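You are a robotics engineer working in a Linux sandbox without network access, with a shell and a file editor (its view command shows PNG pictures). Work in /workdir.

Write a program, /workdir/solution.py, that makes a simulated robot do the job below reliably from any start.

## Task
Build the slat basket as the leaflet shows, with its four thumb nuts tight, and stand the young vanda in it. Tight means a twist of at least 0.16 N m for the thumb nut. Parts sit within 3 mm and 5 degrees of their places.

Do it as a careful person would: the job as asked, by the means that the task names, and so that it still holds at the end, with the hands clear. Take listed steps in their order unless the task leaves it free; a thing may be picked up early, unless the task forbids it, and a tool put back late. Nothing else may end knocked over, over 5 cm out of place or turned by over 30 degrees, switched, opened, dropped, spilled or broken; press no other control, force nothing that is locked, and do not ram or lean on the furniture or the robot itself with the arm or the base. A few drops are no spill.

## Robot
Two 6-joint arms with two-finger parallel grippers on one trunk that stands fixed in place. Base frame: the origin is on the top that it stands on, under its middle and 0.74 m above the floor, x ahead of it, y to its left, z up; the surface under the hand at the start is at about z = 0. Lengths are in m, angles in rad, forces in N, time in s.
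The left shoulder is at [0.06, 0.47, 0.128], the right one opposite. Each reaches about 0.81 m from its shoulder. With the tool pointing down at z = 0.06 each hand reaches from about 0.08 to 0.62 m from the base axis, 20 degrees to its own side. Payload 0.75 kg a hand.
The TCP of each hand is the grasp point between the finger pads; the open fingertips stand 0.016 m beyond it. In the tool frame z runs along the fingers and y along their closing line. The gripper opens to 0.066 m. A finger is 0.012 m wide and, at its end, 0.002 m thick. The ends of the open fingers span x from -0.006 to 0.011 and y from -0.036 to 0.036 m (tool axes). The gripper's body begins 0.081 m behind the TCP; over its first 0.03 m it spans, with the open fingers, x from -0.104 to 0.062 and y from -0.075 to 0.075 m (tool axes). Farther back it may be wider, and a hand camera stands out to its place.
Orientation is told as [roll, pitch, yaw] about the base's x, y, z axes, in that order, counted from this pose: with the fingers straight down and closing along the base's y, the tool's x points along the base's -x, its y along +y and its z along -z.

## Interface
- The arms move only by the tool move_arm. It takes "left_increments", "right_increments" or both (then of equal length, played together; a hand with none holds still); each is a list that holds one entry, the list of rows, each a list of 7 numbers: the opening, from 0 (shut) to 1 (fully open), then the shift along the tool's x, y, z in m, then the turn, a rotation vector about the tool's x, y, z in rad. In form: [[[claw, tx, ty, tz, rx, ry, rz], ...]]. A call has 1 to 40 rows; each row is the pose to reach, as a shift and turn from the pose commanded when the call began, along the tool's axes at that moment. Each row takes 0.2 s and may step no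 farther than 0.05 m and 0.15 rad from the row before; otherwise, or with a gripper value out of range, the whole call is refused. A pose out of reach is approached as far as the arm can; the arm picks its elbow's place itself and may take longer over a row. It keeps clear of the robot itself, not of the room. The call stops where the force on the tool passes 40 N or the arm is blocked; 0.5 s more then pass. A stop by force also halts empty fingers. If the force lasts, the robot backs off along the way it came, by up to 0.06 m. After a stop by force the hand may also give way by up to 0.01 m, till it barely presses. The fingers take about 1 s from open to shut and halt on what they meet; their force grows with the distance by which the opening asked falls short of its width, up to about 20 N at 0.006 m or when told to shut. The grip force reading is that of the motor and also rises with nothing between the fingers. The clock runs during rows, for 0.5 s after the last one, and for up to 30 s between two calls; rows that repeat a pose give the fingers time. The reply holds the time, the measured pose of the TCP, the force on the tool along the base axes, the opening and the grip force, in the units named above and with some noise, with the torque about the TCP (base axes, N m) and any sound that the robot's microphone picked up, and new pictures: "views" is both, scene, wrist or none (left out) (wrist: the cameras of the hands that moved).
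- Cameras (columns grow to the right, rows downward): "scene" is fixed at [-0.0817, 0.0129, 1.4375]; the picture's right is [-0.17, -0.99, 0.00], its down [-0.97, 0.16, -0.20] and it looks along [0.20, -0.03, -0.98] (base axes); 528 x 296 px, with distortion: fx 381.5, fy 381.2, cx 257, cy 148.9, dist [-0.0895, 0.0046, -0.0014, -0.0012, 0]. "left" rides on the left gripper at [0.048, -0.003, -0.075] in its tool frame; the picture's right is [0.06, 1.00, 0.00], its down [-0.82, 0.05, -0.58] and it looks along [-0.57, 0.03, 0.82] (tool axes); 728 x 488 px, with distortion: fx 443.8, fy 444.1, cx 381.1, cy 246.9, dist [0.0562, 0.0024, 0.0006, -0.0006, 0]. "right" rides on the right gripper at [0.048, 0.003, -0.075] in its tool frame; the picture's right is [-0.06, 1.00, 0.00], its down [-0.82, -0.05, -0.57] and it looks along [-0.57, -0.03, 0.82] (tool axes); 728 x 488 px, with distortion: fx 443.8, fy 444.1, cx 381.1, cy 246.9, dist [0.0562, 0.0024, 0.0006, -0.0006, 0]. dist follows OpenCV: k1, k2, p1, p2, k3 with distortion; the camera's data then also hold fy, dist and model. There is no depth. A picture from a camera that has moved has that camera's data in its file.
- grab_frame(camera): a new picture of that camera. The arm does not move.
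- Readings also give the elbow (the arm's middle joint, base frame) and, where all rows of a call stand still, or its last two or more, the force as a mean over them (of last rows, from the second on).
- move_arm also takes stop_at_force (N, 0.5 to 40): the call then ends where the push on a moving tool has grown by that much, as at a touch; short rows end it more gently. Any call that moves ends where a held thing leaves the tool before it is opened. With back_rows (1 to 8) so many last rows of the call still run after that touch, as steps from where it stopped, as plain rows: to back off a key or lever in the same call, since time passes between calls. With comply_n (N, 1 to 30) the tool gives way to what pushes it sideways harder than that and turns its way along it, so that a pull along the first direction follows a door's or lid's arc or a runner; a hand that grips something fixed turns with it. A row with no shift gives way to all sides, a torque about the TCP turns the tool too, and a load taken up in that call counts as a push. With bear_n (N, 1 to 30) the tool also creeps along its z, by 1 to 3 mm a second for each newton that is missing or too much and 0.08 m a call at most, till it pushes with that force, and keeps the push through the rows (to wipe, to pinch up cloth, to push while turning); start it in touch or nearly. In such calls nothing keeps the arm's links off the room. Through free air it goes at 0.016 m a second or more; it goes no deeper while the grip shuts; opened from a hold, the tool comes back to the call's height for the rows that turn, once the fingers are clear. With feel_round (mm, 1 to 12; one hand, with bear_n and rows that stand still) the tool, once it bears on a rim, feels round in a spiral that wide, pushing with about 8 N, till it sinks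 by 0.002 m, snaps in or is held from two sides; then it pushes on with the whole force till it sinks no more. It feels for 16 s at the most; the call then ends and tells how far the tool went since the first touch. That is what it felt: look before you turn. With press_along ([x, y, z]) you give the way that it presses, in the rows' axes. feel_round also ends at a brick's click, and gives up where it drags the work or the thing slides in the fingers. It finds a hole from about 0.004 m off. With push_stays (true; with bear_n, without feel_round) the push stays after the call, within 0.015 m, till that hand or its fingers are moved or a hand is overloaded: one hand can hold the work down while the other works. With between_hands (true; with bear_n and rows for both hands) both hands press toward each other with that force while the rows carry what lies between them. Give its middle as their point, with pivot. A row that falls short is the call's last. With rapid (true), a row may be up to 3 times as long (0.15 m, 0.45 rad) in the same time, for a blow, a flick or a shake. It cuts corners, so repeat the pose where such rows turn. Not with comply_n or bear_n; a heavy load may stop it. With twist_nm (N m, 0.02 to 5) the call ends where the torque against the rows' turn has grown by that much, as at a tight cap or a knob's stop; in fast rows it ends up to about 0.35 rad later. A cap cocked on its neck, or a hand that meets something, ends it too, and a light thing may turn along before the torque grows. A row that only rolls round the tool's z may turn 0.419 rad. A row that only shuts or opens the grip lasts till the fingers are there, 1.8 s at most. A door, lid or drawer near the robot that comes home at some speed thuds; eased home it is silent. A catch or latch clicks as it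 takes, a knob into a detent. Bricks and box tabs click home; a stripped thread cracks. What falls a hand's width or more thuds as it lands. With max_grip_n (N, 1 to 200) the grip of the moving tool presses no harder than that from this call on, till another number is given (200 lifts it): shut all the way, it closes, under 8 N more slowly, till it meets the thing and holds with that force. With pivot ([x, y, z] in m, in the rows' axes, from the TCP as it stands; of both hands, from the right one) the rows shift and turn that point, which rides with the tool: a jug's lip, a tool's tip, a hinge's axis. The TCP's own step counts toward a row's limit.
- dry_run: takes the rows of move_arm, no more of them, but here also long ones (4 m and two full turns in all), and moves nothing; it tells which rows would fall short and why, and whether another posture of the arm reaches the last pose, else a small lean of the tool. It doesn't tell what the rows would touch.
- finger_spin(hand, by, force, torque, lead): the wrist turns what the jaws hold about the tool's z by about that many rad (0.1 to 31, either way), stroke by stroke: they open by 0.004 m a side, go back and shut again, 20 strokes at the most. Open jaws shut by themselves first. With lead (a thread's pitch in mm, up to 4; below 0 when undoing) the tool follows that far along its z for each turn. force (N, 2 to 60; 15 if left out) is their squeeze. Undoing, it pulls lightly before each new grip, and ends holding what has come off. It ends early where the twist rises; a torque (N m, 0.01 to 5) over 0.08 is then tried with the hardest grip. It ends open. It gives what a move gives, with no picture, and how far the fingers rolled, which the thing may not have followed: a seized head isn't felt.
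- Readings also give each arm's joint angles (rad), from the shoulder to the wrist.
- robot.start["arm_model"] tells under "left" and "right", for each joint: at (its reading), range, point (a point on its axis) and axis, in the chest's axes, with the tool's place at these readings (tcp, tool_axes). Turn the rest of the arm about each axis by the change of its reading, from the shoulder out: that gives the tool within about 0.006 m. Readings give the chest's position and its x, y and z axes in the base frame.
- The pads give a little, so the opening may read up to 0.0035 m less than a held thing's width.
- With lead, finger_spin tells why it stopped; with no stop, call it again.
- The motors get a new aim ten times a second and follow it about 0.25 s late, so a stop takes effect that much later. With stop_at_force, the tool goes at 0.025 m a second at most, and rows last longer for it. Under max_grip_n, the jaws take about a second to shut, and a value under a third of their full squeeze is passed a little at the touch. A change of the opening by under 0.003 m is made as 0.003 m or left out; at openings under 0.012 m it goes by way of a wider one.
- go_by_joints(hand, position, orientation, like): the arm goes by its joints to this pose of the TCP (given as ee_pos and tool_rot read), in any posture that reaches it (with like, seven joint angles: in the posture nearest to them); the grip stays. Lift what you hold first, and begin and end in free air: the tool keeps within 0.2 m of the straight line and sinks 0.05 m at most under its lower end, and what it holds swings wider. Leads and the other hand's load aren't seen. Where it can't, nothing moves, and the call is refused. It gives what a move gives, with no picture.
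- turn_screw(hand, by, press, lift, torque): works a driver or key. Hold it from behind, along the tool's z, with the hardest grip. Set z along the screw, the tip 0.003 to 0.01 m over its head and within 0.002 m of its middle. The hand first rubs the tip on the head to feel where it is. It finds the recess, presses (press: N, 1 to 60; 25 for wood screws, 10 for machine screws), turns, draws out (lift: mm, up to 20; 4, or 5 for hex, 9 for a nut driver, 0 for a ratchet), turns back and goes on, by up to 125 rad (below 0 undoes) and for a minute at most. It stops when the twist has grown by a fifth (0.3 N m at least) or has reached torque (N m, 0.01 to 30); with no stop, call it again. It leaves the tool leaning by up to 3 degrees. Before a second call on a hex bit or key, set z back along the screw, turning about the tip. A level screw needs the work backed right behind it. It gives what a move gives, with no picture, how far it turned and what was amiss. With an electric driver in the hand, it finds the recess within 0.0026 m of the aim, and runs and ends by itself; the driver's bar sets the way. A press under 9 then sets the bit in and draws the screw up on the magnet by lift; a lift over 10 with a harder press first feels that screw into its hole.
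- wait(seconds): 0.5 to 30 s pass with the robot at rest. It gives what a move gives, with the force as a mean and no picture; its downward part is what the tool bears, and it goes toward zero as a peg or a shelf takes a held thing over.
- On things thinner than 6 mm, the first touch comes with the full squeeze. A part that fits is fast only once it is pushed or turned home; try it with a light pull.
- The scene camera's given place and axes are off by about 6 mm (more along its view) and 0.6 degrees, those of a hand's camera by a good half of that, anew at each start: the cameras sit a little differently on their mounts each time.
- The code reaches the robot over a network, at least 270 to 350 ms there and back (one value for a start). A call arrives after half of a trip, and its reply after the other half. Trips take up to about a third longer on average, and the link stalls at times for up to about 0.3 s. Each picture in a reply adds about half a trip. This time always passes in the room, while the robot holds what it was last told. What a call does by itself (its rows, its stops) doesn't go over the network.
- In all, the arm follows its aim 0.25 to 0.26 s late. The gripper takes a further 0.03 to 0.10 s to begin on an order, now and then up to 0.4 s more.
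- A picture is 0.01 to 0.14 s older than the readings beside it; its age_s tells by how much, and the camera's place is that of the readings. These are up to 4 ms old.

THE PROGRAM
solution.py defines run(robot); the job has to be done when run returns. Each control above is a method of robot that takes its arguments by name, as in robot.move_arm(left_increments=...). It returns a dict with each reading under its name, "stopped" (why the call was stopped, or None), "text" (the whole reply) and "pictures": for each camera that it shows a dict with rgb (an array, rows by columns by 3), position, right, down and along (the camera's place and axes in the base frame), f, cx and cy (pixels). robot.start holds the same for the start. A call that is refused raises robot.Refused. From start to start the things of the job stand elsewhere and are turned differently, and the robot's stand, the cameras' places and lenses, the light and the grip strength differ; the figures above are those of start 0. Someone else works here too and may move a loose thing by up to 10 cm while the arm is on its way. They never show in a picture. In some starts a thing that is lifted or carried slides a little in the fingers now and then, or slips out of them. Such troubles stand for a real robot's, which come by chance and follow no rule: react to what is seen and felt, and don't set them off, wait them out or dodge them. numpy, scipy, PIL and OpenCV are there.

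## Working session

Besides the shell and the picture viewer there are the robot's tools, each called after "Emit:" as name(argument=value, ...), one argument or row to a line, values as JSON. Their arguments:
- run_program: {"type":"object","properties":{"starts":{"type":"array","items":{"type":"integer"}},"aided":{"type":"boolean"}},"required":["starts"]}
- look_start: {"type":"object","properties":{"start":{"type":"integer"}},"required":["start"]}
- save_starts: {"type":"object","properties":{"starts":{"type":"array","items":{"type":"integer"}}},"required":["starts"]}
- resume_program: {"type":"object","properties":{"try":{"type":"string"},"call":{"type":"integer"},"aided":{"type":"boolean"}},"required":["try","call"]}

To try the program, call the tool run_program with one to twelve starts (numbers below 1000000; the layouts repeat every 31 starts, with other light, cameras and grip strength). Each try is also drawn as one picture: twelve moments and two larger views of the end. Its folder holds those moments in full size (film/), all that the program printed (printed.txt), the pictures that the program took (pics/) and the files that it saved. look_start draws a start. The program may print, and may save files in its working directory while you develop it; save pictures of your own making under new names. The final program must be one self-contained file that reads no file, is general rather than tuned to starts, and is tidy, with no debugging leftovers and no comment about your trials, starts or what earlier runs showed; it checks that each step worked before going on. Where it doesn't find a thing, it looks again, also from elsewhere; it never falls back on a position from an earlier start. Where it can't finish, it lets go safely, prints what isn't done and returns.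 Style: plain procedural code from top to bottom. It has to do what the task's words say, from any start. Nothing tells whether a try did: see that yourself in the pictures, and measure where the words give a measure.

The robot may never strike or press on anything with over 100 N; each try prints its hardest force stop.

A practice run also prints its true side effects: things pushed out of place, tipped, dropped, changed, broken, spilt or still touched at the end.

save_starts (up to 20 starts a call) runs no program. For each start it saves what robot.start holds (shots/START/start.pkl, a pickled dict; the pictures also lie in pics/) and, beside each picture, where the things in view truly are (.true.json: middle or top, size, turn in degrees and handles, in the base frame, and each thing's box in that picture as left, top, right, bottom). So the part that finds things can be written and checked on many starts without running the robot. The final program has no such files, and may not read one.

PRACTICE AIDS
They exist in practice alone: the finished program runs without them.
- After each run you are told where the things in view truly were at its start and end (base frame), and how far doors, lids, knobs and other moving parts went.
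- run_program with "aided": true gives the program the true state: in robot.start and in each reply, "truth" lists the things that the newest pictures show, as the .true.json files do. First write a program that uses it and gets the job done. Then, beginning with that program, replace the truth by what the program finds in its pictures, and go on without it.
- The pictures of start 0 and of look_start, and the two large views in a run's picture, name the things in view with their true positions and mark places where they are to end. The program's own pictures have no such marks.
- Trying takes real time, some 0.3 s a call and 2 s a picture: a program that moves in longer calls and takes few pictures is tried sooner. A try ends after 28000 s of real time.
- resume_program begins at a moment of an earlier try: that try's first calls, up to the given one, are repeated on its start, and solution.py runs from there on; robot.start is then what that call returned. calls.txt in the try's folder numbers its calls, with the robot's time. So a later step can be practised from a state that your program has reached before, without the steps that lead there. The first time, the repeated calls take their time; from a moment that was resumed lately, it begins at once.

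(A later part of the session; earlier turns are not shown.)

Emit:
run_program(
  starts=[87,88,58,59,60,61,67,68,69,75,83,85],
)

```text
start 87: the program ran to its end; ended at 1739 s after 625 calls; force stops 0; side effects: none; picture: runs/034_start87/film.png
truly, at the start (base frame, m): dark slat middle [0.447, -0.217, 0.007], turned -5.0 degrees; dark slat middle [0.492, 0.008, 0.007], turned -79.0 degrees; pale slat middle [0.441, 0.262, 0.007], turned 0.0 degrees; pale slat middle [0.274, 0.416, 0.007], turned 168.0 degrees; pale slat middle [0.433, -0.095, 0.007], turned -3.0 degrees; pale slat middle [0.1, -0.096, 0.007], turned 62.0 degrees; dark slat middle [0.429, 0.22, 0.007], turned 5.0 degrees; dark slat middle [0.434, 0.137, 0.007], turned -1.0 degrees; pale slat middle [0.443, 0.376, 0.007], turned -146.0 degrees; pale slat middle [0.314, -0.336, 0.007], turned 106.0 degrees; pale slat middle [0.446, -0.142, 0.007], turned 176.0 degrees; pale slat middle [0.283, 0.256, 0.007], turned -65.0 degrees; hanger strap middle [0.074, 0.171, 0.03], turned 16.0 degrees; hanger strap middle [0.196, -0.326, 0.03], turned 20.0 degrees; young vanda middle [0.485, -0.351, 0.1], turned -137.0 degrees; thumb nut middle [0.118, 0.29, 0.006], turned 68.0 degrees
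truly, at the end (base frame, m): dark slat middle [0.291, 0.031, 0.021], turned 88.0 degrees; dark slat middle [0.353, 0.089, 0.063], turned -2.0 degrees; pale slat middle [0.411, 0.026, 0.049], turned -92.0 degrees; pale slat middle [0.411, 0.027, 0.077], turned 88.0 degrees; pale slat middle [0.35, -0.03, 0.091], turned 178.0 degrees; pale slat middle [0.291, 0.031, 0.049], turned 88.0 degrees; dark slat middle [0.349, -0.031, 0.063], turned 178.0 degrees; dark slat middle [0.411, 0.026, 0.021], turned 88.0 degrees; pale slat middle [0.353, 0.088, 0.091], turned -2.0 degrees; pale slat middle [0.349, -0.031, 0.035], turned 178.0 degrees; pale slat middle [0.291, 0.031, 0.077], turned 88.0 degrees; pale slat middle [0.353, 0.089, 0.035], turned 178.0 degrees; hanger strap middle [0.354, 0.09, 0.127], turned -2.0 degrees; hanger strap middle [0.35, -0.032, 0.128], turned 178.0 degrees; young vanda middle [0.347, 0.03, 0.127], turned 178.0 degrees; thumb nut middle [0.293, 0.091, 0.106], turned -76.0 degrees

start 88: the program ran to its end; ended at 1776 s after 641 calls; force stops 0; side effects: none; picture: runs/034_start88/film.png
truly, at the start (base frame, m): dark slat middle [0.431, -0.296, 0.007], turned 3.0 degrees; dark slat middle [0.438, -0.25, 0.007], turned -4.0 degrees; pale slat middle [0.4, 0.281, 0.007], turned 95.0 degrees; pale slat middle [0.247, -0.104, 0.007], turned 98.0 degrees; pale slat middle [0.48, -0.087, 0.007], turned -80.0 degrees; pale slat middle [0.265, -0.42, 0.007], turned -29.0 degrees; dark slat middle [0.42, 0.106, 0.007], turned -4.0 degrees; dark slat middle [0.428, 0.058, 0.007], turned -2.0 degrees; pale slat middle [0.25, 0.041, 0.007], turned -4.0 degrees; pale slat middle [0.11, -0.252, 0.007], turned -173.0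 degrees; pale slat middle [0.358, -0.19, 0.007], turned 177.0 degrees; pale slat middle [0.098, 0.022, 0.007], turned 113.0 degrees; hanger strap middle [0.278, 0.239, 0.03], turned -138.0 degrees; hanger strap middle [0.434, -0.486, 0.03], turned -169.0 degrees; young vanda middle [0.537, -0.383, 0.1], turned 6.0 degrees; thumb nut middle [0.122, -0.086, 0.006], turned 146.0 degrees
truly, at the end (base frame, m): dark slat middle [0.332, -0.141, 0.063], turned -3.0 degrees; dark slat middle [0.396, -0.084, 0.021], turned 87.0 degrees; pale slat middle [0.276, -0.079, 0.049], turned -93.0 degrees; pale slat middle [0.339, -0.021, 0.091], turned 177.0 degrees; pale slat middle [0.332, -0.142, 0.091], turned -3.0 degrees; pale slat middle [0.333, -0.141, 0.035], turned -3.0 degrees; dark slat middle [0.339, -0.021, 0.063], turned -3.0 degrees; dark slat middle [0.276, -0.078, 0.021], turned -93.0 degrees; pale slat middle [0.339, -0.022, 0.035], turned -3.0 degrees; pale slat middle [0.395, -0.085, 0.049], turned 87.0 degrees; pale slat middle [0.395, -0.084, 0.077], turned -93.0 degrees; pale slat middle [0.276, -0.078, 0.077], turned 87.0 degrees; hanger strap middle [0.339, -0.022, 0.128], turned -3.0 degrees; hanger strap middle [0.334, -0.141, 0.128], turned 177.0 degrees; young vanda middle [0.342, -0.082, 0.127], turned -3.0 degrees; thumb nut middle [0.273, -0.138, 0.106], turned -52.0 degrees

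start 58: the program ran to its end; ended at 1682 s after 652 calls; force stops 0; side effects: none; picture: runs/034_start58/film.png
truly, at the start (base frame, m): dark slat middle [0.443, -0.257, 0.007], turned 44.0 degrees; dark slat middle [0.434, -0.145, 0.007], turned 7.0 degrees; pale slat middle [0.437, 0.248, 0.007], turned 6.0 degrees; pale slat middle [0.295, 0.405, 0.007], turned 116.0 degrees; pale slat middle [0.27, 0.206, 0.007], turned -1.0 degrees; pale slat middle [0.263, -0.162, 0.007], turned 2.0 degrees; dark slat middle [0.406, 0.301, 0.007], turned -2.0 degrees; dark slat middle [0.283, 0.158, 0.007], turned 179.0 degrees; pale slat middle [0.422, 0.391, 0.007], turned 154.0 degrees; pale slat middle [0.227, -0.219, 0.007], turned 2.0 degrees; pale slat middle [0.22, -0.085, 0.007], turned 0.0 degrees; pale slat middle [0.266, 0.24, 0.007], turned 0.0 degrees; hanger strap middle [0.192, 0.384, 0.03], turned 102.0 degrees; hanger strap middle [0.266, -0.294, 0.03], turned -25.0 degrees; young vanda middle [0.471, -0.388, 0.1], turned 4.0 degrees; thumb nut middle [0.464, 0.158, 0.006], turned -146.0 degrees
truly, at the end (base frame, m): dark slat middle [0.29, 0.027, 0.021], turned 85.0 degrees; dark slat middle [0.345, -0.037, 0.063], turned 176.0 degrees; pale slat middle [0.409, 0.018, 0.077], turned -95.0 degrees; pale slat middle [0.355, 0.083, 0.035], turned -4.0 degrees; pale slat middle [0.344, -0.038, 0.091], turned 175.0 degrees; pale slat middle [0.29, 0.027, 0.049], turned 86.0 degrees; dark slat middle [0.409, 0.018, 0.021], turned -94.0 degrees; dark slat middle [0.354, 0.083, 0.063], turned 176.0 degrees; pale slat middle [0.409, 0.018, 0.049], turned 86.0 degrees; pale slat middle [0.345, -0.037, 0.035], turned 176.0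 degrees; pale slat middle [0.29, 0.027, 0.077], turned 86.0 degrees; pale slat middle [0.354, 0.083, 0.091], turned -4.0 degrees; hanger strap middle [0.355, 0.082, 0.127], turned -4.0 degrees; hanger strap middle [0.345, -0.037, 0.127], turned -5.0 degrees; young vanda middle [0.346, 0.023, 0.127], turned 175.0 degrees; thumb nut middle [0.414, 0.078, 0.106], turned 3.0 degrees

start 59: the program ran to its end; ended at 1796 s after 669 calls; force stops 0; side effects: none; picture: runs/034_start59/film.png
truly, at the start (base frame, m): dark slat middle [0.343, -0.388, 0.007], turned 0.0 degrees; dark slat middle [0.396, -0.231, 0.007], turned -7.0 degrees; pale slat middle [0.222, 0.312, 0.007], turned 79.0 degrees; pale slat middle [0.213, 0.062, 0.007], turned -1.0 degrees; pale slat middle [0.423, -0.095, 0.007], turned 95.0 degrees; pale slat middle [0.191, -0.307, 0.007], turned -5.0 degrees; dark slat middle [0.387, 0.091, 0.007], turned -24.0 degrees; dark slat middle [0.371, 0.013, 0.007], turned 4.0 degrees; pale slat middle [0.007, -0.115, 0.007], turned 27.0 degrees; pale slat middle [0.213, -0.349, 0.007], turned -1.0 degrees; pale slat middle [0.21, -0.235, 0.007], turned 6.0 degrees; pale slat middle [0.163, 0.122, 0.007], turned -10.0 degrees; hanger strap middle [0.411, 0.244, 0.03], turned 171.0 degrees; hanger strap middle [0.569, -0.442, 0.03], turned -139.0 degrees; young vanda middle [0.329, -0.53, 0.1], turned -88.0 degrees; thumb nut middle [0.195, -0.155, 0.006], turned -12.0 degrees
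truly, at the end (base frame, m): dark slat middle [0.297, -0.173, 0.063], turned 176.0 degrees; dark slat middle [0.362, -0.119, 0.021], turned 85.0 degrees; pale slat middle [0.308, -0.053, 0.091], turned -5.0 degrees; pale slat middle [0.243, -0.108, 0.077], turned 85.0 degrees; pale slat middle [0.362, -0.118, 0.049], turned 85.0 degrees; pale slat middle [0.243, -0.108, 0.049], turned -95.0 degrees; dark slat middle [0.308, -0.054, 0.063], turned -4.0 degrees; dark slat middle [0.242, -0.109, 0.021], turned -95.0 degrees; pale slat middle [0.307, -0.054, 0.035], turned 175.0 degrees; pale slat middle [0.362, -0.118, 0.077], turned -95.0 degrees; pale slat middle [0.297, -0.173, 0.035], turned -5.0 degrees; pale slat middle [0.297, -0.174, 0.091], turned 175.0 degrees; hanger strap middle [0.307, -0.055, 0.128], turned -5.0 degrees; hanger strap middle [0.298, -0.173, 0.127], turned -5.0 degrees; young vanda middle [0.308, -0.113, 0.127], turned -5.0 degrees; thumb nut middle [0.238, -0.169, 0.106], turned -56.0 degrees

start 60: the program ran to its end; ended at 1862 s after 674 calls; force stops 0; side effects: none; picture: runs/034_start60/film.png
truly, at the start (base frame, m): dark slat middle [0.361, -0.26, 0.007], turned 10.0 degrees; dark slat middle [0.33, -0.153, 0.007], turned -3.0 degrees; pale slat middle [0.388, 0.222, 0.007], turned -11.0 degrees; pale slat middle [0.032, 0.154, 0.007], turned 49.0 degrees; pale slat middle [0.441, -0.075, 0.007], turned -97.0 degrees; pale slat middle [0.221, -0.195, 0.007], turned -180.0 degrees; dark slat middle [0.388, 0.164, 0.007], turned -10.0 degrees; dark slat middle [0.393, 0.114, 0.007], turned 0.0 degrees; pale slat middle [0.176, 0.182, 0.007], turned -25.0 degrees; pale slat middle [0.014,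 -0.193, 0.007], turned -114.0 degrees; pale slat middle [0.168, -0.092, 0.007], turned -62.0 degrees; pale slat middle [0.274, 0.229, 0.007], turned -92.0 degrees; hanger strap middle [0.356, 0.363, 0.03], turned -53.0 degrees; hanger strap middle [0.25, -0.341, 0.03], turned 98.0 degrees; young vanda middle [0.423, -0.405, 0.1], turned -115.0 degrees; thumb nut middle [0.22, 0.255, 0.006], turned -63.0 degrees
truly, at the end (base frame, m): dark slat middle [0.367, -0.017, 0.021], turned 90.0 degrees; dark slat middle [0.306, -0.077, 0.063], turned 0.0 degrees; pale slat middle [0.246, -0.018, 0.049], turned -90.0 degrees; pale slat middle [0.306, 0.043, 0.091], turned -180.0 degrees; pale slat middle [0.306, -0.078, 0.091], turned 0.0 degrees; pale slat middle [0.366, -0.018, 0.077], turned -90.0 degrees; dark slat middle [0.306, 0.043, 0.063], turned -180.0 degrees; dark slat middle [0.247, -0.017, 0.021], turned 90.0 degrees; pale slat middle [0.306, 0.043, 0.035], turned -180.0 degrees; pale slat middle [0.307, -0.077, 0.035], turned 0.0 degrees; pale slat middle [0.365, -0.018, 0.049], turned 90.0 degrees; pale slat middle [0.246, -0.017, 0.077], turned -90.0 degrees; hanger strap middle [0.307, 0.042, 0.128], turned 0.0 degrees; hanger strap middle [0.307, -0.077, 0.128], turned -180.0 degrees; young vanda middle [0.302, -0.018, 0.127], turned 179.0 degrees; thumb nut middle [0.246, 0.043, 0.106], turned 85.0 degrees

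start 61: the program ran to its end; ended at 1824 s after 651 calls; force stops 0; side effects: none; picture: runs/034_start61/film.png
truly, at the start (base frame, m): dark slat middle [0.245, -0.254, 0.007], turned -9.0 degrees; dark slat middle [0.392, 0.034, 0.007], turned 93.0 degrees; pale slat middle [0.306, 0.332, 0.007], turned 12.0 degrees; pale slat middle [0.168, 0.242, 0.007], turned 3.0 degrees; pale slat middle [0.261, -0.111, 0.007], turned 3.0 degrees; pale slat middle [0.135, -0.165, 0.007], turned 0.0 degrees; dark slat middle [0.352, 0.241, 0.007], turned -154.0 degrees; dark slat middle [0.347, 0.159, 0.007], turned -8.0 degrees; pale slat middle [0.155, 0.152, 0.007], turned -11.0 degrees; pale slat middle [0.178, -0.202, 0.007], turned -1.0 degrees; pale slat middle [0.116, -0.036, 0.007], turned -113.0 degrees; pale slat middle [0.066, 0.286, 0.007], turned -91.0 degrees; hanger strap middle [0.179, 0.367, 0.03], turned -110.0 degrees; hanger strap middle [0.022, -0.291, 0.03], turned -43.0 degrees; young vanda middle [0.459, -0.285, 0.1], turned 163.0 degrees; thumb nut middle [-0.043, -0.08, 0.006], turned -14.0 degrees
truly, at the end (base frame, m): dark slat middle [0.318, 0.025, 0.021], turned 89.0 degrees; dark slat middle [0.259, 0.085, 0.063], turned 180.0 degrees; pale slat middle [0.198, 0.025, 0.077], turned 89.0 degrees; pale slat middle [0.318, 0.024, 0.077], turned -91.0 degrees; pale slat middle [0.257, -0.034, 0.035], turned 179.0 degrees; pale slat middle [0.198, 0.026, 0.049], turned -91.0 degrees; dark slat middle [0.257, -0.035, 0.063], turned 179.0 degrees; dark slat middle [0.198, 0.026, 0.021], turned 89.0 degrees; pale slat middle [0.258, 0.085, 0.035], turned 179.0 degrees; pale slat middle [0.318, 0.025, 0.049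], turned -91.0 degrees; pale slat middle [0.257, -0.035, 0.091], turned 179.0 degrees; pale slat middle [0.26, 0.085, 0.091], turned -1.0 degrees; hanger strap middle [0.26, 0.086, 0.127], turned -1.0 degrees; hanger strap middle [0.258, -0.034, 0.128], turned 179.0 degrees; young vanda middle [0.254, 0.027, 0.127], turned 179.0 degrees; thumb nut middle [0.199, 0.086, 0.106], turned -81.0 degrees

start 67: the program ran to its end; ended at 1748 s after 643 calls; force stops 1, the hardest at 40 N; side effects: none; picture: runs/034_start67/film.png
truly, at the start (base frame, m): dark slat middle [0.448, -0.349, 0.007], turned 6.0 degrees; dark slat middle [0.38, -0.254, 0.007], turned -1.0 degrees; pale slat middle [0.456, 0.267, 0.007], turned 106.0 degrees; pale slat middle [0.246, 0.121, 0.007], turned 9.0 degrees; pale slat middle [0.443, -0.197, 0.007], turned -18.0 degrees; pale slat middle [0.065, -0.166, 0.007], turned 125.0 degrees; dark slat middle [0.428, 0.106, 0.007], turned -2.0 degrees; dark slat middle [0.431, 0.069, 0.007], turned 2.0 degrees; pale slat middle [0.481, -0.071, 0.007], turned 66.0 degrees; pale slat middle [0.218, -0.311, 0.007], turned -3.0 degrees; pale slat middle [0.228, -0.213, 0.007], turned 5.0 degrees; pale slat middle [0.278, 0.306, 0.007], turned 15.0 degrees; hanger strap middle [0.302, 0.196, 0.03], turned 18.0 degrees; hanger strap middle [0.176, -0.419, 0.03], turned 86.0 degrees; young vanda middle [0.408, -0.485, 0.1], turned -91.0 degrees; thumb nut middle [0.065, 0.077, 0.006], turned 36.0 degrees
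truly, at the end (base frame, m): dark slat middle [0.337, -0.14, 0.063], turned 0.0 degrees; dark slat middle [0.398, -0.08, 0.021], turned -90.0 degrees; pale slat middle [0.337, -0.141, 0.091], turned -180.0 degrees; pale slat middle [0.277, -0.08, 0.077], turned -90.0 degrees; pale slat middle [0.337, -0.02, 0.035], turned -179.0 degrees; pale slat middle [0.278, -0.08, 0.049], turned 90.0 degrees; dark slat middle [0.278, -0.081, 0.021], turned -90.0 degrees; dark slat middle [0.337, -0.02, 0.063], turned -180.0 degrees; pale slat middle [0.397, -0.079, 0.077], turned 90.0 degrees; pale slat middle [0.397, -0.079, 0.049], turned -90.0 degrees; pale slat middle [0.338, -0.14, 0.035], turned -180.0 degrees; pale slat middle [0.337, -0.021, 0.091], turned -180.0 degrees; hanger strap middle [0.337, -0.019, 0.128], turned 0.0 degrees; hanger strap middle [0.338, -0.139, 0.128], turned -180.0 degrees; young vanda middle [0.335, -0.082, 0.127], turned 178.0 degrees; thumb nut middle [0.398, -0.14, 0.106], turned 176.0 degrees

start 68: the program ran to its end; ended at 1870 s after 664 calls; force stops 0; side effects: none; picture: runs/034_start68/film.png
truly, at the start (base frame, m): dark slat middle [0.333, -0.175, 0.007], turned 3.0 degrees; dark slat middle [0.391, -0.133, 0.007], turned -3.0 degrees; pale slat middle [0.372, 0.318, 0.007], turned 5.0 degrees; pale slat middle [0.315, 0.484, 0.007], turned 11.0 degrees; pale slat middle [0.388, -0.032, 0.007], turned -9.0 degrees; pale slat middle [0.22, -0.098, 0.007], turned 9.0 degrees; dark slat middle [0.381, 0.242, 0.007], turned 8.0 degrees; dark slat middle [0.245, 0.313, 0.007], turned -94.0 degrees; pale slat middle [0.091, 0.185, 0.007], turned 59.0 degrees; pale slat middle [0.086, -0.169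, 0.007], turned -165.0 degrees; pale slat middle [0.208, -0.04, 0.007], turned -2.0 degrees; pale slat middle [0.536, 0.377, 0.007], turned -141.0 degrees; hanger strap middle [0.108, 0.31, 0.03], turned 2.0 degrees; hanger strap middle [0.43, 0.08, 0.03], turned 108.0 degrees; young vanda middle [0.396, -0.352, 0.1], turned 32.0 degrees; thumb nut middle [0.274, 0.188, 0.006], turned 145.0 degrees
truly, at the end (base frame, m): dark slat middle [0.254, 0.073, 0.021], turned 87.0 degrees; dark slat middle [0.31, 0.009, 0.063], turned 177.0 degrees; pale slat middle [0.373, 0.066, 0.049], turned 87.0 degrees; pale slat middle [0.317, 0.129, 0.035], turned -3.0 degrees; pale slat middle [0.312, 0.01, 0.091], turned 177.0 degrees; pale slat middle [0.255, 0.073, 0.049], turned 87.0 degrees; dark slat middle [0.316, 0.129, 0.063], turned 177.0 degrees; dark slat middle [0.374, 0.067, 0.021], turned -93.0 degrees; pale slat middle [0.373, 0.066, 0.077], turned -93.0 degrees; pale slat middle [0.311, 0.009, 0.035], turned -3.0 degrees; pale slat middle [0.317, 0.129, 0.091], turned -3.0 degrees; pale slat middle [0.254, 0.072, 0.077], turned -93.0 degrees; hanger strap middle [0.318, 0.13, 0.128], turned 177.0 degrees; hanger strap middle [0.31, 0.009, 0.128], turned -3.0 degrees; young vanda middle [0.309, 0.069, 0.127], turned 177.0 degrees; thumb nut middle [0.377, 0.127, 0.106], turned -96.0 degrees

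start 69: the program ran to its end; ended at 1707 s after 638 calls; force stops 0; side effects: none; picture: runs/034_start69/film.png
truly, at the start (base frame, m): dark slat middle [0.439, -0.328, 0.007], turned 12.0 degrees; dark slat middle [0.449, -0.248, 0.007], turned -1.0 degrees; pale slat middle [0.51, -0.04, 0.007], turned -95.0 degrees; pale slat middle [0.236, 0.116, 0.007], turned -8.0 degrees; pale slat middle [0.448, -0.199, 0.007], turned 2.0 degrees; pale slat middle [0.287, -0.324, 0.007], turned -62.0 degrees; dark slat middle [0.395, 0.235, 0.007], turned -158.0 degrees; dark slat middle [0.443, 0.073, 0.007], turned -1.0 degrees; pale slat middle [0.166, 0.014, 0.007], turned -5.0 degrees; pale slat middle [0.308, -0.476, 0.007], turned -1.0 degrees; pale slat middle [0.177, -0.14, 0.007], turned 33.0 degrees; pale slat middle [0.221, 0.173, 0.007], turned 4.0 degrees; hanger strap middle [0.232, 0.266, 0.03], turned 35.0 degrees; hanger strap middle [0.107, -0.25, 0.03], turned 7.0 degrees; young vanda middle [0.476, -0.452, 0.1], turned 64.0 degrees; thumb nut middle [0.51, 0.233, 0.006], turned 7.0 degrees
truly, at the end (base frame, m): dark slat middle [0.402, -0.095, 0.021], turned 86.0 degrees; dark slat middle [0.282, -0.087, 0.021], turned 86.0 degrees; pale slat middle [0.283, -0.086, 0.049], turned -94.0 degrees; pale slat middle [0.283, -0.086, 0.077], turned -94.0 degrees; pale slat middle [0.401, -0.095, 0.077], turned -94.0 degrees; pale slat middle [0.401, -0.095, 0.049], turned 86.0 degrees; dark slat middle [0.346, -0.031, 0.063], turned -4.0 degrees; dark slat middle [0.338, -0.15, 0.063], turned 176.0 degrees; pale slat middle [0.337, -0.151, 0.091], turned 176.0 degrees; pale slat middle [0.337, -0.15, 0.035], turned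 -4.0 degrees; pale slat middle [0.346, -0.032, 0.091], turned -4.0 degrees; pale slat middle [0.346, -0.031, 0.035], turned 176.0 degrees; hanger strap middle [0.346, -0.03, 0.128], turned -4.0 degrees; hanger strap middle [0.338, -0.15, 0.128], turned -4.0 degrees; young vanda middle [0.348, -0.091, 0.127], turned -4.0 degrees; thumb nut middle [0.287, -0.027, 0.106], turned -176.0 degrees

start 75: the program ran to its end; ended at 1903 s after 823 calls; force stops 0; side effects: sb base is still touched; sb nut is still touched; picture: runs/034_start75/film.png
truly, at the start (base frame, m): dark slat middle [0.447, 0.08, 0.007], turned 1.0 degrees; dark slat middle [0.44, -0.007, 0.007], turned -3.0 degrees; pale slat middle [0.42, 0.509, 0.007], turned -152.0 degrees; pale slat middle [0.251, 0.36, 0.007], turned 5.0 degrees; pale slat middle [0.44, -0.08, 0.007], turned -29.0 degrees; pale slat middle [0.222, -0.01, 0.007], turned 3.0 degrees; dark slat middle [0.233, 0.557, 0.007], turned -60.0 degrees; dark slat middle [0.433, 0.343, 0.007], turned 7.0 degrees; pale slat middle [0.224, 0.302, 0.007], turned -14.0 degrees; pale slat middle [0.263, -0.052, 0.007], turned 1.0 degrees; pale slat middle [0.192, 0.07, 0.007], turned -1.0 degrees; pale slat middle [0.268, 0.412, 0.007], turned 1.0 degrees; hanger strap middle [0.259, 0.451, 0.03], turned 5.0 degrees; hanger strap middle [0.202, -0.134, 0.03], turned 143.0 degrees; young vanda middle [0.559, -0.197, 0.1], turned 0.0 degrees; thumb nut middle [0.139, 0.359, 0.006], turned 36.0 degrees
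truly, at the end (base frame, m): dark slat middle [0.354, 0.11, 0.063], turned 178.0 degrees; dark slat middle [0.298, 0.173, 0.021], turned 87.0 degrees; pale slat middle [0.361, 0.23, 0.035], turned -2.0 degrees; pale slat middle [0.417, 0.168, 0.049], turned -92.0 degrees; pale slat middle [0.355, 0.11, 0.091], turned -3.0 degrees; pale slat middle [0.298, 0.172, 0.049], turned -93.0 degrees; dark slat middle [0.361, 0.23, 0.063], turned 178.0 degrees; dark slat middle [0.417, 0.167, 0.021], turned 87.0 degrees; pale slat middle [0.355, 0.111, 0.035], turned 178.0 degrees; pale slat middle [0.298, 0.173, 0.077], turned 87.0 degrees; pale slat middle [0.417, 0.168, 0.077], turned -93.0 degrees; pale slat middle [0.361, 0.23, 0.091], turned -3.0 degrees; hanger strap middle [0.355, 0.111, 0.127], turned 177.0 degrees; hanger strap middle [0.361, 0.231, 0.128], turned 177.0 degrees; young vanda middle [0.559, -0.197, 0.1], turned 0.0 degrees; thumb nut middle [0.295, 0.113, 0.106], turned -72.0 degrees
EXC rec.py", line 10, in call
    if time.time()-s.t0>LIMIT[0]: raise RuntimeError('real time limit')
                                  ^^^^^^^^^^^^^^^^^^^^^^^^^^^^^^^^^^^^^
RuntimeError: real time limit

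start 83: the program ran to its end; ended at 1525 s after 568 calls; force stops 0; side effects: none; picture: runs/034_start83/film.png
truly, at the start (base frame, m): dark slat middle [0.557, -0.222, 0.007], turned -3.0 degrees; dark slat middle [0.445, -0.165, 0.007], turned -6.0 degrees; pale slat middle [0.472, 0.264, 0.007], turned 1.0 degrees; pale slat middle [0.275, 0.211, 0.007], turned 7.0 degrees; pale slat middle [0.411, -0.376, 0.007], turned -176.0 degrees; pale slat middle [0.263, -0.154, 0.007], turned -1.0 degrees; dark slat middle [0.364, 0.155, 0.007], turned 7.0 degrees; dark slat middle [0.455, 0.383, 0.007], turned 8.0 degrees; pale slat middle [0.253, 0.283, 0.007], turned 164.0 degrees; pale slat middle [0.285, -0.246, 0.007], turned -13.0 degrees; pale slat middle [0.152, -0.038, 0.007], turned 23.0 degrees; pale slat middle [0.259, 0.433, 0.007], turned 145.0 degrees; hanger strap middle [0.156, 0.092, 0.03], turned 85.0 degrees; hanger strap middle [0.133, -0.246, 0.03], turned 115.0 degrees; young vanda middle [0.471, -0.295, 0.1], turned -173.0 degrees; thumb nut middle [0.484, 0.077, 0.006], turned 9.0 degrees
truly, at the end (base frame, m): dark slat middle [0.356, 0.088, 0.063], turned 178.0 degrees; dark slat middle [0.294, 0.03, 0.021], turned -92.0 degrees; pale slat middle [0.414, 0.026, 0.049], turned -92.0 degrees; pale slat middle [0.356, 0.088, 0.035], turned 178.0 degrees; pale slat middle [0.295, 0.03, 0.077], turned -91.0 degrees; pale slat middle [0.295, 0.029, 0.049], turned -92.0 degrees; dark slat middle [0.353, -0.032, 0.063], turned 179.0 degrees; dark slat middle [0.415, 0.027, 0.021], turned -92.0 degrees; pale slat middle [0.415, 0.026, 0.077], turned 88.0 degrees; pale slat middle [0.353, -0.031, 0.035], turned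 -2.0 degrees; pale slat middle [0.353, -0.033, 0.091], turned 178.0 degrees; pale slat middle [0.356, 0.088, 0.091], turned -2.0 degrees; hanger strap middle [0.357, 0.089, 0.127], turned -2.0 degrees; hanger strap middle [0.353, -0.031, 0.128], turned 178.0 degrees; young vanda middle [0.321, -0.236, 0.1], turned -22.0 degrees; thumb nut middle [0.416, 0.086, 0.106], turned 157.0 degrees
Not done: part 18

start 85: the program ran to its end; ended at 1844 s after 679 calls; force stops 0; side effects: none; picture: runs/034_start85/film.png
truly, at the start (base frame, m): dark slat middle [0.49, -0.199, 0.007], turned 3.0 degrees; dark slat middle [0.434, -0.158, 0.007], turned 1.0 degrees; pale slat middle [0.311, 0.319, 0.007], turned -86.0 degrees; pale slat middle [0.483, 0.047, 0.007], turned 80.0 degrees; pale slat middle [0.407, -0.077, 0.007], turned -6.0 degrees; pale slat middle [0.351, -0.339, 0.007], turned -172.0 degrees; dark slat middle [0.357, 0.204, 0.007], turned -1.0 degrees; dark slat middle [0.443, 0.164, 0.007], turned 0.0 degrees; pale slat middle [0.117, 0.072, 0.007], turned -1.0 degrees; pale slat middle [0.259, -0.139, 0.007], turned 3.0 degrees; pale slat middle [0.118, -0.117, 0.007], turned -62.0 degrees; pale slat middle [0.399, 0.327, 0.007], turned -95.0 degrees; hanger strap middle [0.12, 0.313, 0.03], turned -20.0 degrees; hanger strap middle [0.267, -0.273, 0.03], turned 7.0 degrees; young vanda middle [0.554, -0.3, 0.1], turned 34.0 degrees; thumb nut middle [0.448, 0.291, 0.006], turned -71.0 degrees
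truly, at the end (base frame, m): dark slat middle [0.345, -0.04, 0.063], turned -6.0 degrees; dark slat middle [0.292, 0.025, 0.021], turned -95.0 degrees; pale slat middle [0.41, 0.013, 0.049], turned -95.0 degrees; pale slat middle [0.346, -0.041, 0.091], turned 175.0 degrees; pale slat middle [0.357, 0.078, 0.091], turned -5.0 degrees; pale slat middle [0.291, 0.025, 0.077], turned -95.0 degrees; dark slat middle [0.356, 0.079, 0.063], turned 174.0 degrees; dark slat middle [0.411, 0.014, 0.021], turned 85.0 degrees; pale slat middle [0.356, 0.079, 0.035], turned 174.0 degrees; pale slat middle [0.346, -0.04, 0.035], turned 174.0 degrees; pale slat middle [0.292, 0.025, 0.049], turned -95.0 degrees; pale slat middle [0.41, 0.013, 0.077], turned -95.0 degrees; hanger strap middle [0.356, 0.08, 0.128], turned 175.0 degrees; hanger strap middle [0.346, -0.04, 0.128], turned 175.0 degrees; young vanda middle [0.357, 0.018, 0.127], turned -6.0 degrees; thumb nut middle [0.297, 0.084, 0.106], turned 91.0 degrees
```

```bash
cd /workdir; cat dev/m_nut.py
```

```text
from m_rods import *

# ---------------------------------------------------------------- bringing the basket within reach of upright hands

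STACK_TOP = 7 * SLAT_TALL - .0005
NUT_SEATS = [shift(x, y, STACK_TOP + STRAP_TALL) for x, y in CORNERS[::-1]]


def handy_shift(job):
    """The short slide of the basket that best lets an upright hand reach each rod."""
    x, y = (a.ravel() for a in np.mgrid[-.04:.041:.005, -.04:.041:.005])
    slides = shift(x, y)[np.hypot(x, y) < .042]
    bases = slides @ pose_of(job, job.base)
    tools = bases[:, None, None] @ shift(z=.026) @ np.array([both_ways(seat) for seat in NUT_SEATS]) @ grips_for('nut')[0]
    room = np.max([joint_room(joints_for(job, side, tools)).max(2) for side in SIDES], 0).min(1)
    others, own = room_balls(job, [job.base]), BALLS['base'][::2]
    gap = np.array([(norm(carry(T, own[:, :3])[:, None] - others[:, :3]) - others[:, 3]).min() for T in bases])
    length = norm(slides[:, :2, 3])
    return slides[np.argmax(np.where((gap > .016) | (length < .001), np.minimum(room, .22) - 2 * length - .03 * (length > .001), -9))]


def slide_basket(job):
    """Draws the basket along by one of its top slats, if a rod is out of reach."""
    slide, (grips, extra), plans = handy_shift(job), grips_for('pale'), []
    log('slide', slide[:2, 3] * 1000)  #D
    if norm(slide[:2, 3]) < .001:
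        return True
    for arm in job.arms.values():
        for way in np.vstack([both_ways(seat) for _, seat in job.placed[-2:]]):
            poses = pose_of(job, job.base) @ way @ grips
            cost = strain(job, arm, poses, (0, HOVER), .029) + strain(job, arm, slide @ poses, (0, HOVER), .029, [job.base]) + extra
            plans.append((cost.min(), arm, way @ grips[np.argmin(cost)]))
    cost, arm, grip = min(plans, key=lambda plan: plan[0])
    if not np.isfinite(cost) or not check_basket(job, arm):
        return False
    if not travel(job, arm, joints_for(job, arm.side, shift(z=HOVER) @ pose_of(job, job.base) @ grip), opening=.029):
        return False
    if lower_to(job, arm, pose_of(job, job.base) @ grip):
        set_opening(job, arm, 0.)
        before = tool_pose(job, arm)
        if arm.width > .012:
            straight(job, arm, slide @ before, .004, free=False)
            put_thing(job, job.base, shift(*(tool_pose(job, arm) - before)[:2, 3]) @ pose_of(job, job.base), .002)
    set_opening(job, arm, OPENING['pale'])
    straight(job, arm, shift(z=HOVER) @ tool_pose(job, arm), .02)
    return check_basket(job, arm)


# ---------------------------------------------------------------- holding the basket still with the other hand

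PRESS_SPOTS = np.array([(x, y, STACK_TOP - SLAT_TALL) for x in (-PITCH, PITCH) for y in (-.025, 0, .025)]
                       + [(x, y, STACK_TOP + STRAP_TALL) for x in (-.041, .041) for y in (-PITCH, PITCH)])
SHUT_TIP = np.array([[x, y, FINGERTIP] for x in (-.0014, .0085) for y in (-.002, .002)])
STIFFNESS = np.array([180, 180, 180, 40, 40, 10])


def plan_press(job, arm, turner, seat):
    """A pose in the base's frame with the shut fingertips on the basket, far from the nut and clear of the hand that turns it."""
    count, base = 8000, pose_of(job, job.base)
    spots = np.vstack([PRESS_SPOTS] + [place[:3, 3] + [0, 0, NUT_TALL] for kind, place in job.placed if kind == 'nut'])
    lever = norm(spots[:, :2] - seat[:2, 3])
    spot = job.dice.choice(np.flatnonzero(lever > .085), count)
    poses = hand_pose(0., 0., 0., *job.dice.uniform([-np.pi, -1, -.9], [np.pi, 1, .9], (count, 3)).T)
    tips = carry(poses, SHUT_TIP)
    poses[:, :3, 3] = spots[spot] - tips[np.arange(count), tips[..., 2].argmin(1)]
    swept = np.vstack([arm_balls(job, Record(side=turner.side, q=turner.q + [0, 0, 0, 0, 0, roll])) for roll in (-STROKE, 0, STROKE)])
    cost = strain(job, arm, base @ poses, (.006, .03), 0., more_balls=swept) + 2 * np.arccos(-poses[:, 2, 2]) - 10 * lever[spot]
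    able = np.isfinite(cost)
    if not able.any():
        return None
    gap = clearance(job, arm.side, joints_for(job, arm.side, base @ poses[able]), hand_solids(0.), swept)
    cost[able] += 100 * np.maximum(.035 - gap, 0)
    k = np.argmin(cost)  #D
    log('press plan', arm.side, cost[k], able.sum(), 'spot', spots[spot[k]] * 1000, 'axis', poses[k, :3, 2], 'gap', gap[np.argmin(cost[able])] * 1000)  #D
    return poses[np.argmin(cost)]


def press_basket(job, arm, spot, force):
    """Sets the shut fingertips on the basket and bears straight down."""
    T = pose_of(job, job.base) @ spot
    if not travel(job, arm, joints_for(job, arm.side, shift(z=.03) @ T), opening=.0001) or not lower_to(job, arm, shift(z=-.001) @ T):
        return False
    tip = shift(z=FINGERTIP)
    lever = np.array([(forward(arm.side, arm.q + d) @ tip - forward(arm.side, arm.q) @ tip)[2, 3] for d in np.eye(6) * 1e-4]) * 1e4
    before, f0, c0 = arm.q, arm.force, arm.command  #D
    nudge(job, arm, -force * lever / STIFFNESS, 4)
    log('pressed', 'lever', lever * 1000, 'cmd', (arm.command - c0) * 1000, 'got', (arm.q - before) * 1000, 'F', f0, arm.force, 'tip', (forward(arm.side, arm.q) @ tip - forward(arm.side, before) @ tip)[:3, 3] * 1000)  #D
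    return True


# ---------------------------------------------------------------- screwing a nut on

NUT_OPEN, NUT_SHUT = .029, .013
TIGHT_TWIST = .19      # the least 0.16 N m and a margin
TWIST_PER_RAD = .35    # how fast the twist grows once the nut bears on the strap


def roll(job, arm, q6, views='none'):
    """Works the fingers, then turns the last joint alone to q6."""
    change = q6 - arm.command[5]
    commands = [arm.command + [0, 0, 0, 0, 0, change * share] for share in np.linspace(0, 1, int(abs(change) / .416) + 2)]
    return not play_rows(job, arm, commands, views=views)


def three_strokes(job, arm):
    """Shuts and turns, opens and turns back, and ends shut at the end of the third stroke."""
    forth = 2 * STROKE * np.array([0, .25, .5, .75, 1, 1])
    turned, arm.opening = np.tile(np.r_[forth, forth[-1] - forth], 3)[:-7], NUT_SHUT
    return not play_rows(job, arm, [arm.command + [0, 0, 0, 0, 0, angle] for angle in turned], 3 * (6 * [NUT_SHUT] + 6 * [NUT_OPEN]), views='none')


def twist_felt(arm):
    """The twist on the last joint, from the motor's torque and from how far the joint lags."""
    return (arm.moment[2] + .9 * STIFFNESS[5] * (arm.command[5] - arm.q[5])) / 2


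def centre_on_nut(job, arm, seat, slack):
    """Trims the wrist and the shoulder till the nut in the latest picture is between the open fingers; gives its place, None if that fails."""
    for _ in range(7):
        mount, tool = camera_mount(arm.side, job.mean[ARM_SLOT[arm.side]]), tool_pose(job, arm)
        start = inverse(tool @ mount) @ shift(*carry(tool, NUT_IN_HAND[None])[0])
        fit = search_fit(arm.view, NUT, start, body_spread(.003, .003, .003, .004, .004, .004), 14, .8)
        if not fit or fit.support < .6:
            picture('nonut', arm.view.rgb)  #D
            log('NO NUT', fit and fit.support)  #D
            return None
        place = (tool @ mount @ fit.T)[:3, 3]
        miss = (mount @ fit.T)[:3, 3] - NUT_IN_HAND - [0, 0, .001 - .6 * np.clip(place[2] - seat[2, 3] - .001, 0, .004)]
        log('  centre', miss * 1000, fit.support, 'nut', (inverse(pose_of(job, job.base)) @ tool @ mount @ fit.T)[:3, 3] * 1000, 'z', tool[2, 3] * 1000)  #D
        off = np.abs(miss) / [slack, .0025, .0017]
        joints = [3, 4] * int(off[:2].max() > 1) + [1] * int(off[2] > 1)
        if joints:
            J = np.array([carry(inverse(forward(arm.side, arm.q)) @ forward(arm.side, arm.q + d), NUT_IN_HAND[None])[0] - NUT_IN_HAND for d in np.eye(6) * 1e-4]) * 1e4
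            change = np.zeros(6)
            change[joints] = np.linalg.lstsq(J[joints].T, np.clip(miss * np.where(off > 1, .7, .2), -.003, .003), rcond=None)[0]
            nudge(job, arm, change, eased=True)
        if off.max() < 1.6:
            return place
        take_picture(job, arm)
    return None


def felt_stroke(job, arm, end, friction, most):
    """One stroke, in ever shorter steps as the twist grows; gives the twists felt and whether three steps in a row met the full twist."""
    arm.opening, felt = NUT_SHUT, []
    while arm.command[5] < end - .03:
        step = STROKE if most < .055 else max(.07, (TIGHT_TWIST - .04 - most) / TWIST_PER_RAD)
        if not roll(job, arm, min(arm.command[5] + step, end)) or arm.width < NUT_SHUT + .005:
            log('OFF NUT', arm.width * 1000)  #D
            break
        felt.append(twist_felt(arm) - friction)
        most = max(most, felt[-1])
        if len(felt) > 2 and min(felt[-3:]) > TIGHT_TWIST - .035 and np.mean(felt[-3:]) > TIGHT_TWIST:
            return felt, True
    return felt, False


def run_down(job, arm, seat, trail):
    """Spins the nut down and tight, noting its places in trail. Where the fingers slip round it first, two slips at the full twist will do.
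    It ends where the basket is no longer held or the fingers catch on the strap, and leaves them as they are where they have lost the nut."""
    middle, frictions, most, slips, tight = arm.q[5], [.06], 0., 0, False
    for _ in range(36):
        arm.opening = NUT_OPEN
        if tight or not roll(job, arm, middle - STROKE, 'wrist') or arm.width > NUT_OPEN + .0018 or other_arm(job, arm).force[2] < 9:
            break
        place = centre_on_nut(job, arm, seat, .002 if len(frictions) < 9 else .0013)
        if place is None:
            return False
        trail.append(place)
        if len(frictions) < 9 and place[2] > seat[2, 3] + .0012 and frictions[-1] < np.median(frictions) + .08:
            three_strokes(job, arm)
            frictions.append(twist_felt(arm))
            log('strokes', frictions[-1] * 100, 'w', arm.width * 1000, 'F', other_arm(job, arm).force)  #D
        else:
            frictions += [np.median(frictions)] * (9 - len(frictions))
            felt, tight = felt_stroke(job, arm, middle + STROKE, np.median(frictions), most)
            log('stroke', tight, np.median(frictions) * 100, np.array(felt) * 100, 'w', arm.width * 1000, 'F', other_arm(job, arm).force)  #D
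            most = max(felt, default=0.)
            slips += sum(twist > TIGHT_TWIST - .025 for twist in felt) > 1
            tight = tight or slips > 1
        if arm.width < NUT_SHUT + .005:
            return False
        if arm.width > GRIP_WIDTH['nut'] + .001:
            tight = False
            break
    arm.opening = NUT_OPEN
    roll(job, arm, middle)
    return tight


def follow_basket(job, before, after):
    """Moves the basket's known pose as two of its points have moved."""
    (x0, y0, _), (x1, y1, _) = before[1] - before[0], after[1] - after[0]
    move = shift(*np.mean(after, 0)[:2]) @ turn(2, np.arctan2(y1, x1) - np.arctan2(y0, x0)) @ shift(*-np.mean(before, 0)[:2])
    log('basket followed', (move @ pose_of(job, job.base) - pose_of(job, job.base))[:2, 3] * 1000, np.degrees(yaw_of(move)))  #D
    put_thing(job, job.base, move @ pose_of(job, job.base), .002)


def tighten(job, arm, seat, force):
    """Turns the nut between the fingers tight while the other hand holds the basket; both hands then rise."""
    holder, tight, trail = other_arm(job, arm), False, []
    for _ in range(4):
        spot = plan_press(job, holder, arm, seat)
        pressing = spot is not None and press_basket(job, holder, spot, force)
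        if pressing:
            tip = tool_pose(job, holder) @ [0, 0, FINGERTIP, 1]
            tight = run_down(job, arm, seat, trail)
            if trail:
                follow_basket(job, [tip[:3], trail[0]], [(tool_pose(job, holder) @ [0, 0, FINGERTIP, 1])[:3], trail[-1]])
        if tool_pose(job, holder)[2, 3] < ABOVE_ALL:
            relax(job, holder)
            straight(job, holder, shift(z=.04) @ tool_pose(job, holder), .008, free=False)
        if pressing:
            break
    else:
        set_opening(job, arm, NUT_OPEN)
    straight(job, arm, shift(z=.03) @ tool_pose(job, arm))
    base_may_have_moved(job, .002)
    return tight


def set_nut(job, plan):
    """Screws the held nut on, and goes back to it as long as it is on its rod and not tight."""
    arm, seat = plan.arm, plan.seat
    if not engage(job, arm, seat, .007):
        return False
    job.last_place['nut'], arm.load = tool_pose(job, arm)[:2, 3], None
    for force in np.linspace(10, 14, 5):
        relax(job, arm)
        tight = tighten(job, arm, seat, force)
        T = find_on_rods(job, arm, 'nut', seat)
        log('NUT', tight, T is not None and (T - seat)[:3, 3] * 1000)  #D
        if tight and (T is None or on_seat('nut', T, seat)):
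            return True
        if T is None:
            return False
        grip = pose_of(job, job.base) @ shift(z=max(T[2, 3] - seat[2, 3], .003)) @ seat @ plan.grip
        if not travel(job, arm, joints_for(job, arm.side, shift(z=.024) @ grip), opening=NUT_OPEN + .004) or not lower_to(job, arm, grip):
            break
    job.stuck = True
    return False


# ---------------------------------------------------------------- standing the vanda in the basket

def stand_vanda(job, arm, seat):
    """Stands the held vanda on the basket's floor and measures it there; gives its entry and the grip that it was let go with."""
    lower_to(job, arm, shift(z=-.001) @ pose_of(job, job.base) @ seat @ inverse(arm.load.pose))
    q = arm.q
    let_go(job, arm)
    vanda = add_thing(job, 'vanda', pose_of(job, job.base) @ seat, stray=True)
    T = gauge_vanda(job, pose_of(job, vanda))
    if T is None:
        drop_thing(job, vanda)
        return None, None
    put_thing(job, vanda, T)
    return vanda, inverse(T) @ true_pose(job, arm.side, q)


def set_vanda(job, plan):
    """Lowers the held vanda between the hoops, and takes it up again as it was let go till it stands in the middle."""
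    arm = plan.arm
    T = pose_of(job, job.base) @ plan.seat @ inverse(arm.load.pose)
    if not travel(job, arm, joints_for(job, arm.side, shift(z=.095) @ T)) or not straight(job, arm, shift(z=HOVER) @ T):
        return False
    while still_held(job, arm):
        seat = min(both_ways(plan.seat), key=lambda way: abs(yaw_of(inverse(pose_of(job, job.base) @ way) @ tool_pose(job, arm) @ arm.load.pose)))
        vanda, grip = stand_vanda(job, arm, seat)
        if vanda is None:
            break
        miss = inverse(pose_of(job, job.base) @ seat) @ pose_of(job, vanda)
        log('VANDA', miss[:2, 3] * 1000, np.degrees(wrap(yaw_of(miss), np.pi)))  #D
        job.vanda_tries += 1
        if miss[2, 2] < .99:
            break
        if max(norm(miss[:2, 3]) / .003, abs(wrap(yaw_of(miss), np.pi)) / np.radians(5)) < .55 + .03 * job.vanda_tries:
            drop_thing(job, vanda)
            return True
        if job.vanda_tries > 9 or not take(job, Record(arm=arm, thing=vanda, end=np.eye(4), grip=grip, rest=np.eye(4))):
            break
    return False
```

```bash
cd /workdir && grep -n CHECKPOINT runs/034_start83/dbg.txt | tail -3; awk '/CHECKPOINT p17/{f=1} f' runs/034_start83/dbg.txt | cut -c1-190 | head -70
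```

```text
480:430 1131s CHECKPOINT p15 cpu 42 real 2782 [  1.1 -17.7  -8.8  -0.1   4.4   1.3] [ 2.4 10.5  5.2  2.8  4.   3.4] [ -3.  -13.4  -8.6   2.6   0.7  -3.5] [3.9 7.3 7.3 3.5 2.6 4.5]
535:492 1313s CHECKPOINT p16 cpu 47 real 3467 [  0.8 -21.   -6.5  -3.7  -0.6  -0.3] [2.3 9.1 9.4 3.  6.1 2.6] [ -0.9 -14.5  -8.9   2.2   1.9   2.9] [3.9 7.  8.4 3.7 2.8 4.9]
614:565 1514s CHECKPOINT p17 cpu 54 real 4419 [  0.3  -6.8 -17.3  -3.7   6.6  -2.1] [2.6 8.  7.3 3.6 3.4 2.5] [ -0.9 -22.4  -8.1  -1.3   4.1  -0.8] [ 3.5 13.1 10.3  2.9  4.1  3.3]
565 1514s CHECKPOINT p17 cpu 54 real 4419 [  0.3  -6.8 -17.3  -3.7   6.6  -2.1] [2.6 8.  7.3 3.6 3.4 2.5] [ -0.9 -22.4  -8.1  -1.3   4.1  -0.8] [ 3.5 13.1 10.3  2.9  4.1  3.3]
565 1514s move None
566 1518s look round [ 380.4 -114. ] 1 []
566 1518s move None
567 1520s look round [ 379.6 -112.7] 1 []
567 1520s move None
```

```bash
cd /workdir && grep -n CHECKPOINT runs/034_start75/dbg.txt | tail -6; wc -l runs/034_start75/dbg.txt
```

```text
342:266 642s CHECKPOINT p12 cpu 23 real 1274 [  2.1 -17.7  -9.1  -0.3   3.1   2.2] [2.8 9.4 7.6 2.6 3.6 3.8] [  1.2 -14.5  -3.2   0.   -2.9   3.2] [2.  6.  4.5 3.8 3.2 3.4]
372:287 687s CHECKPOINT p13 cpu 26 real 1357 [ -1.5 -14.5 -16.5  -0.8   5.9   2.1] [ 1.5  9.1 10.   2.5  3.7  3.6] [  1.2 -14.5  -3.2   0.   -2.9   3.2] [2.  6.  4.5 3.8 3.2 3.4]
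401:309 734s CHECKPOINT p14 cpu 29 real 1451 [ -3.3 -13.2 -13.6   3.3   4.2  -2.9] [ 3.2  9.2 12.2  1.6  6.9  3.6] [  1.2 -14.5  -3.2   0.   -2.9   3.2] [2.  6.  4.5 3.8 3.2 3.4]
459:367 900s CHECKPOINT p15 cpu 31 real 2229 [  0.8 -17.3  -9.   -2.4   2.9   3. ] [ 2.4 10.6  9.9  3.   5.4  3.7] [ -2.8 -12.9 -11.3   0.7   2.4   1.4] [2.6 6.3 7.3 3.5 2.7 4.2]
519:427 1071s CHECKPOINT p16 cpu 34 real 2942 [  0.1 -19.3 -12.1  -0.2  -1.7  -3.9] [ 2.9 10.1  9.4  3.3  5.8  4.5] [ -1.3 -13.9 -10.1   0.7   1.   -1.7] [2.8 6.  7.6 2.4 2.6 4.6]
570:491 1255s CHECKPOINT p17 cpu 38 real 3598 [  0.6 -12.4  -9.7  -1.    0.9  -2.1] [ 2.6 12.5  7.4  3.3  3.8  3.1] [ -0.4 -13.5 -12.4  -0.3   3.9   2.3] [2.5 6.  9.3 1.7 2.7 3.2]
828 runs/034_start75/dbg.txt
```

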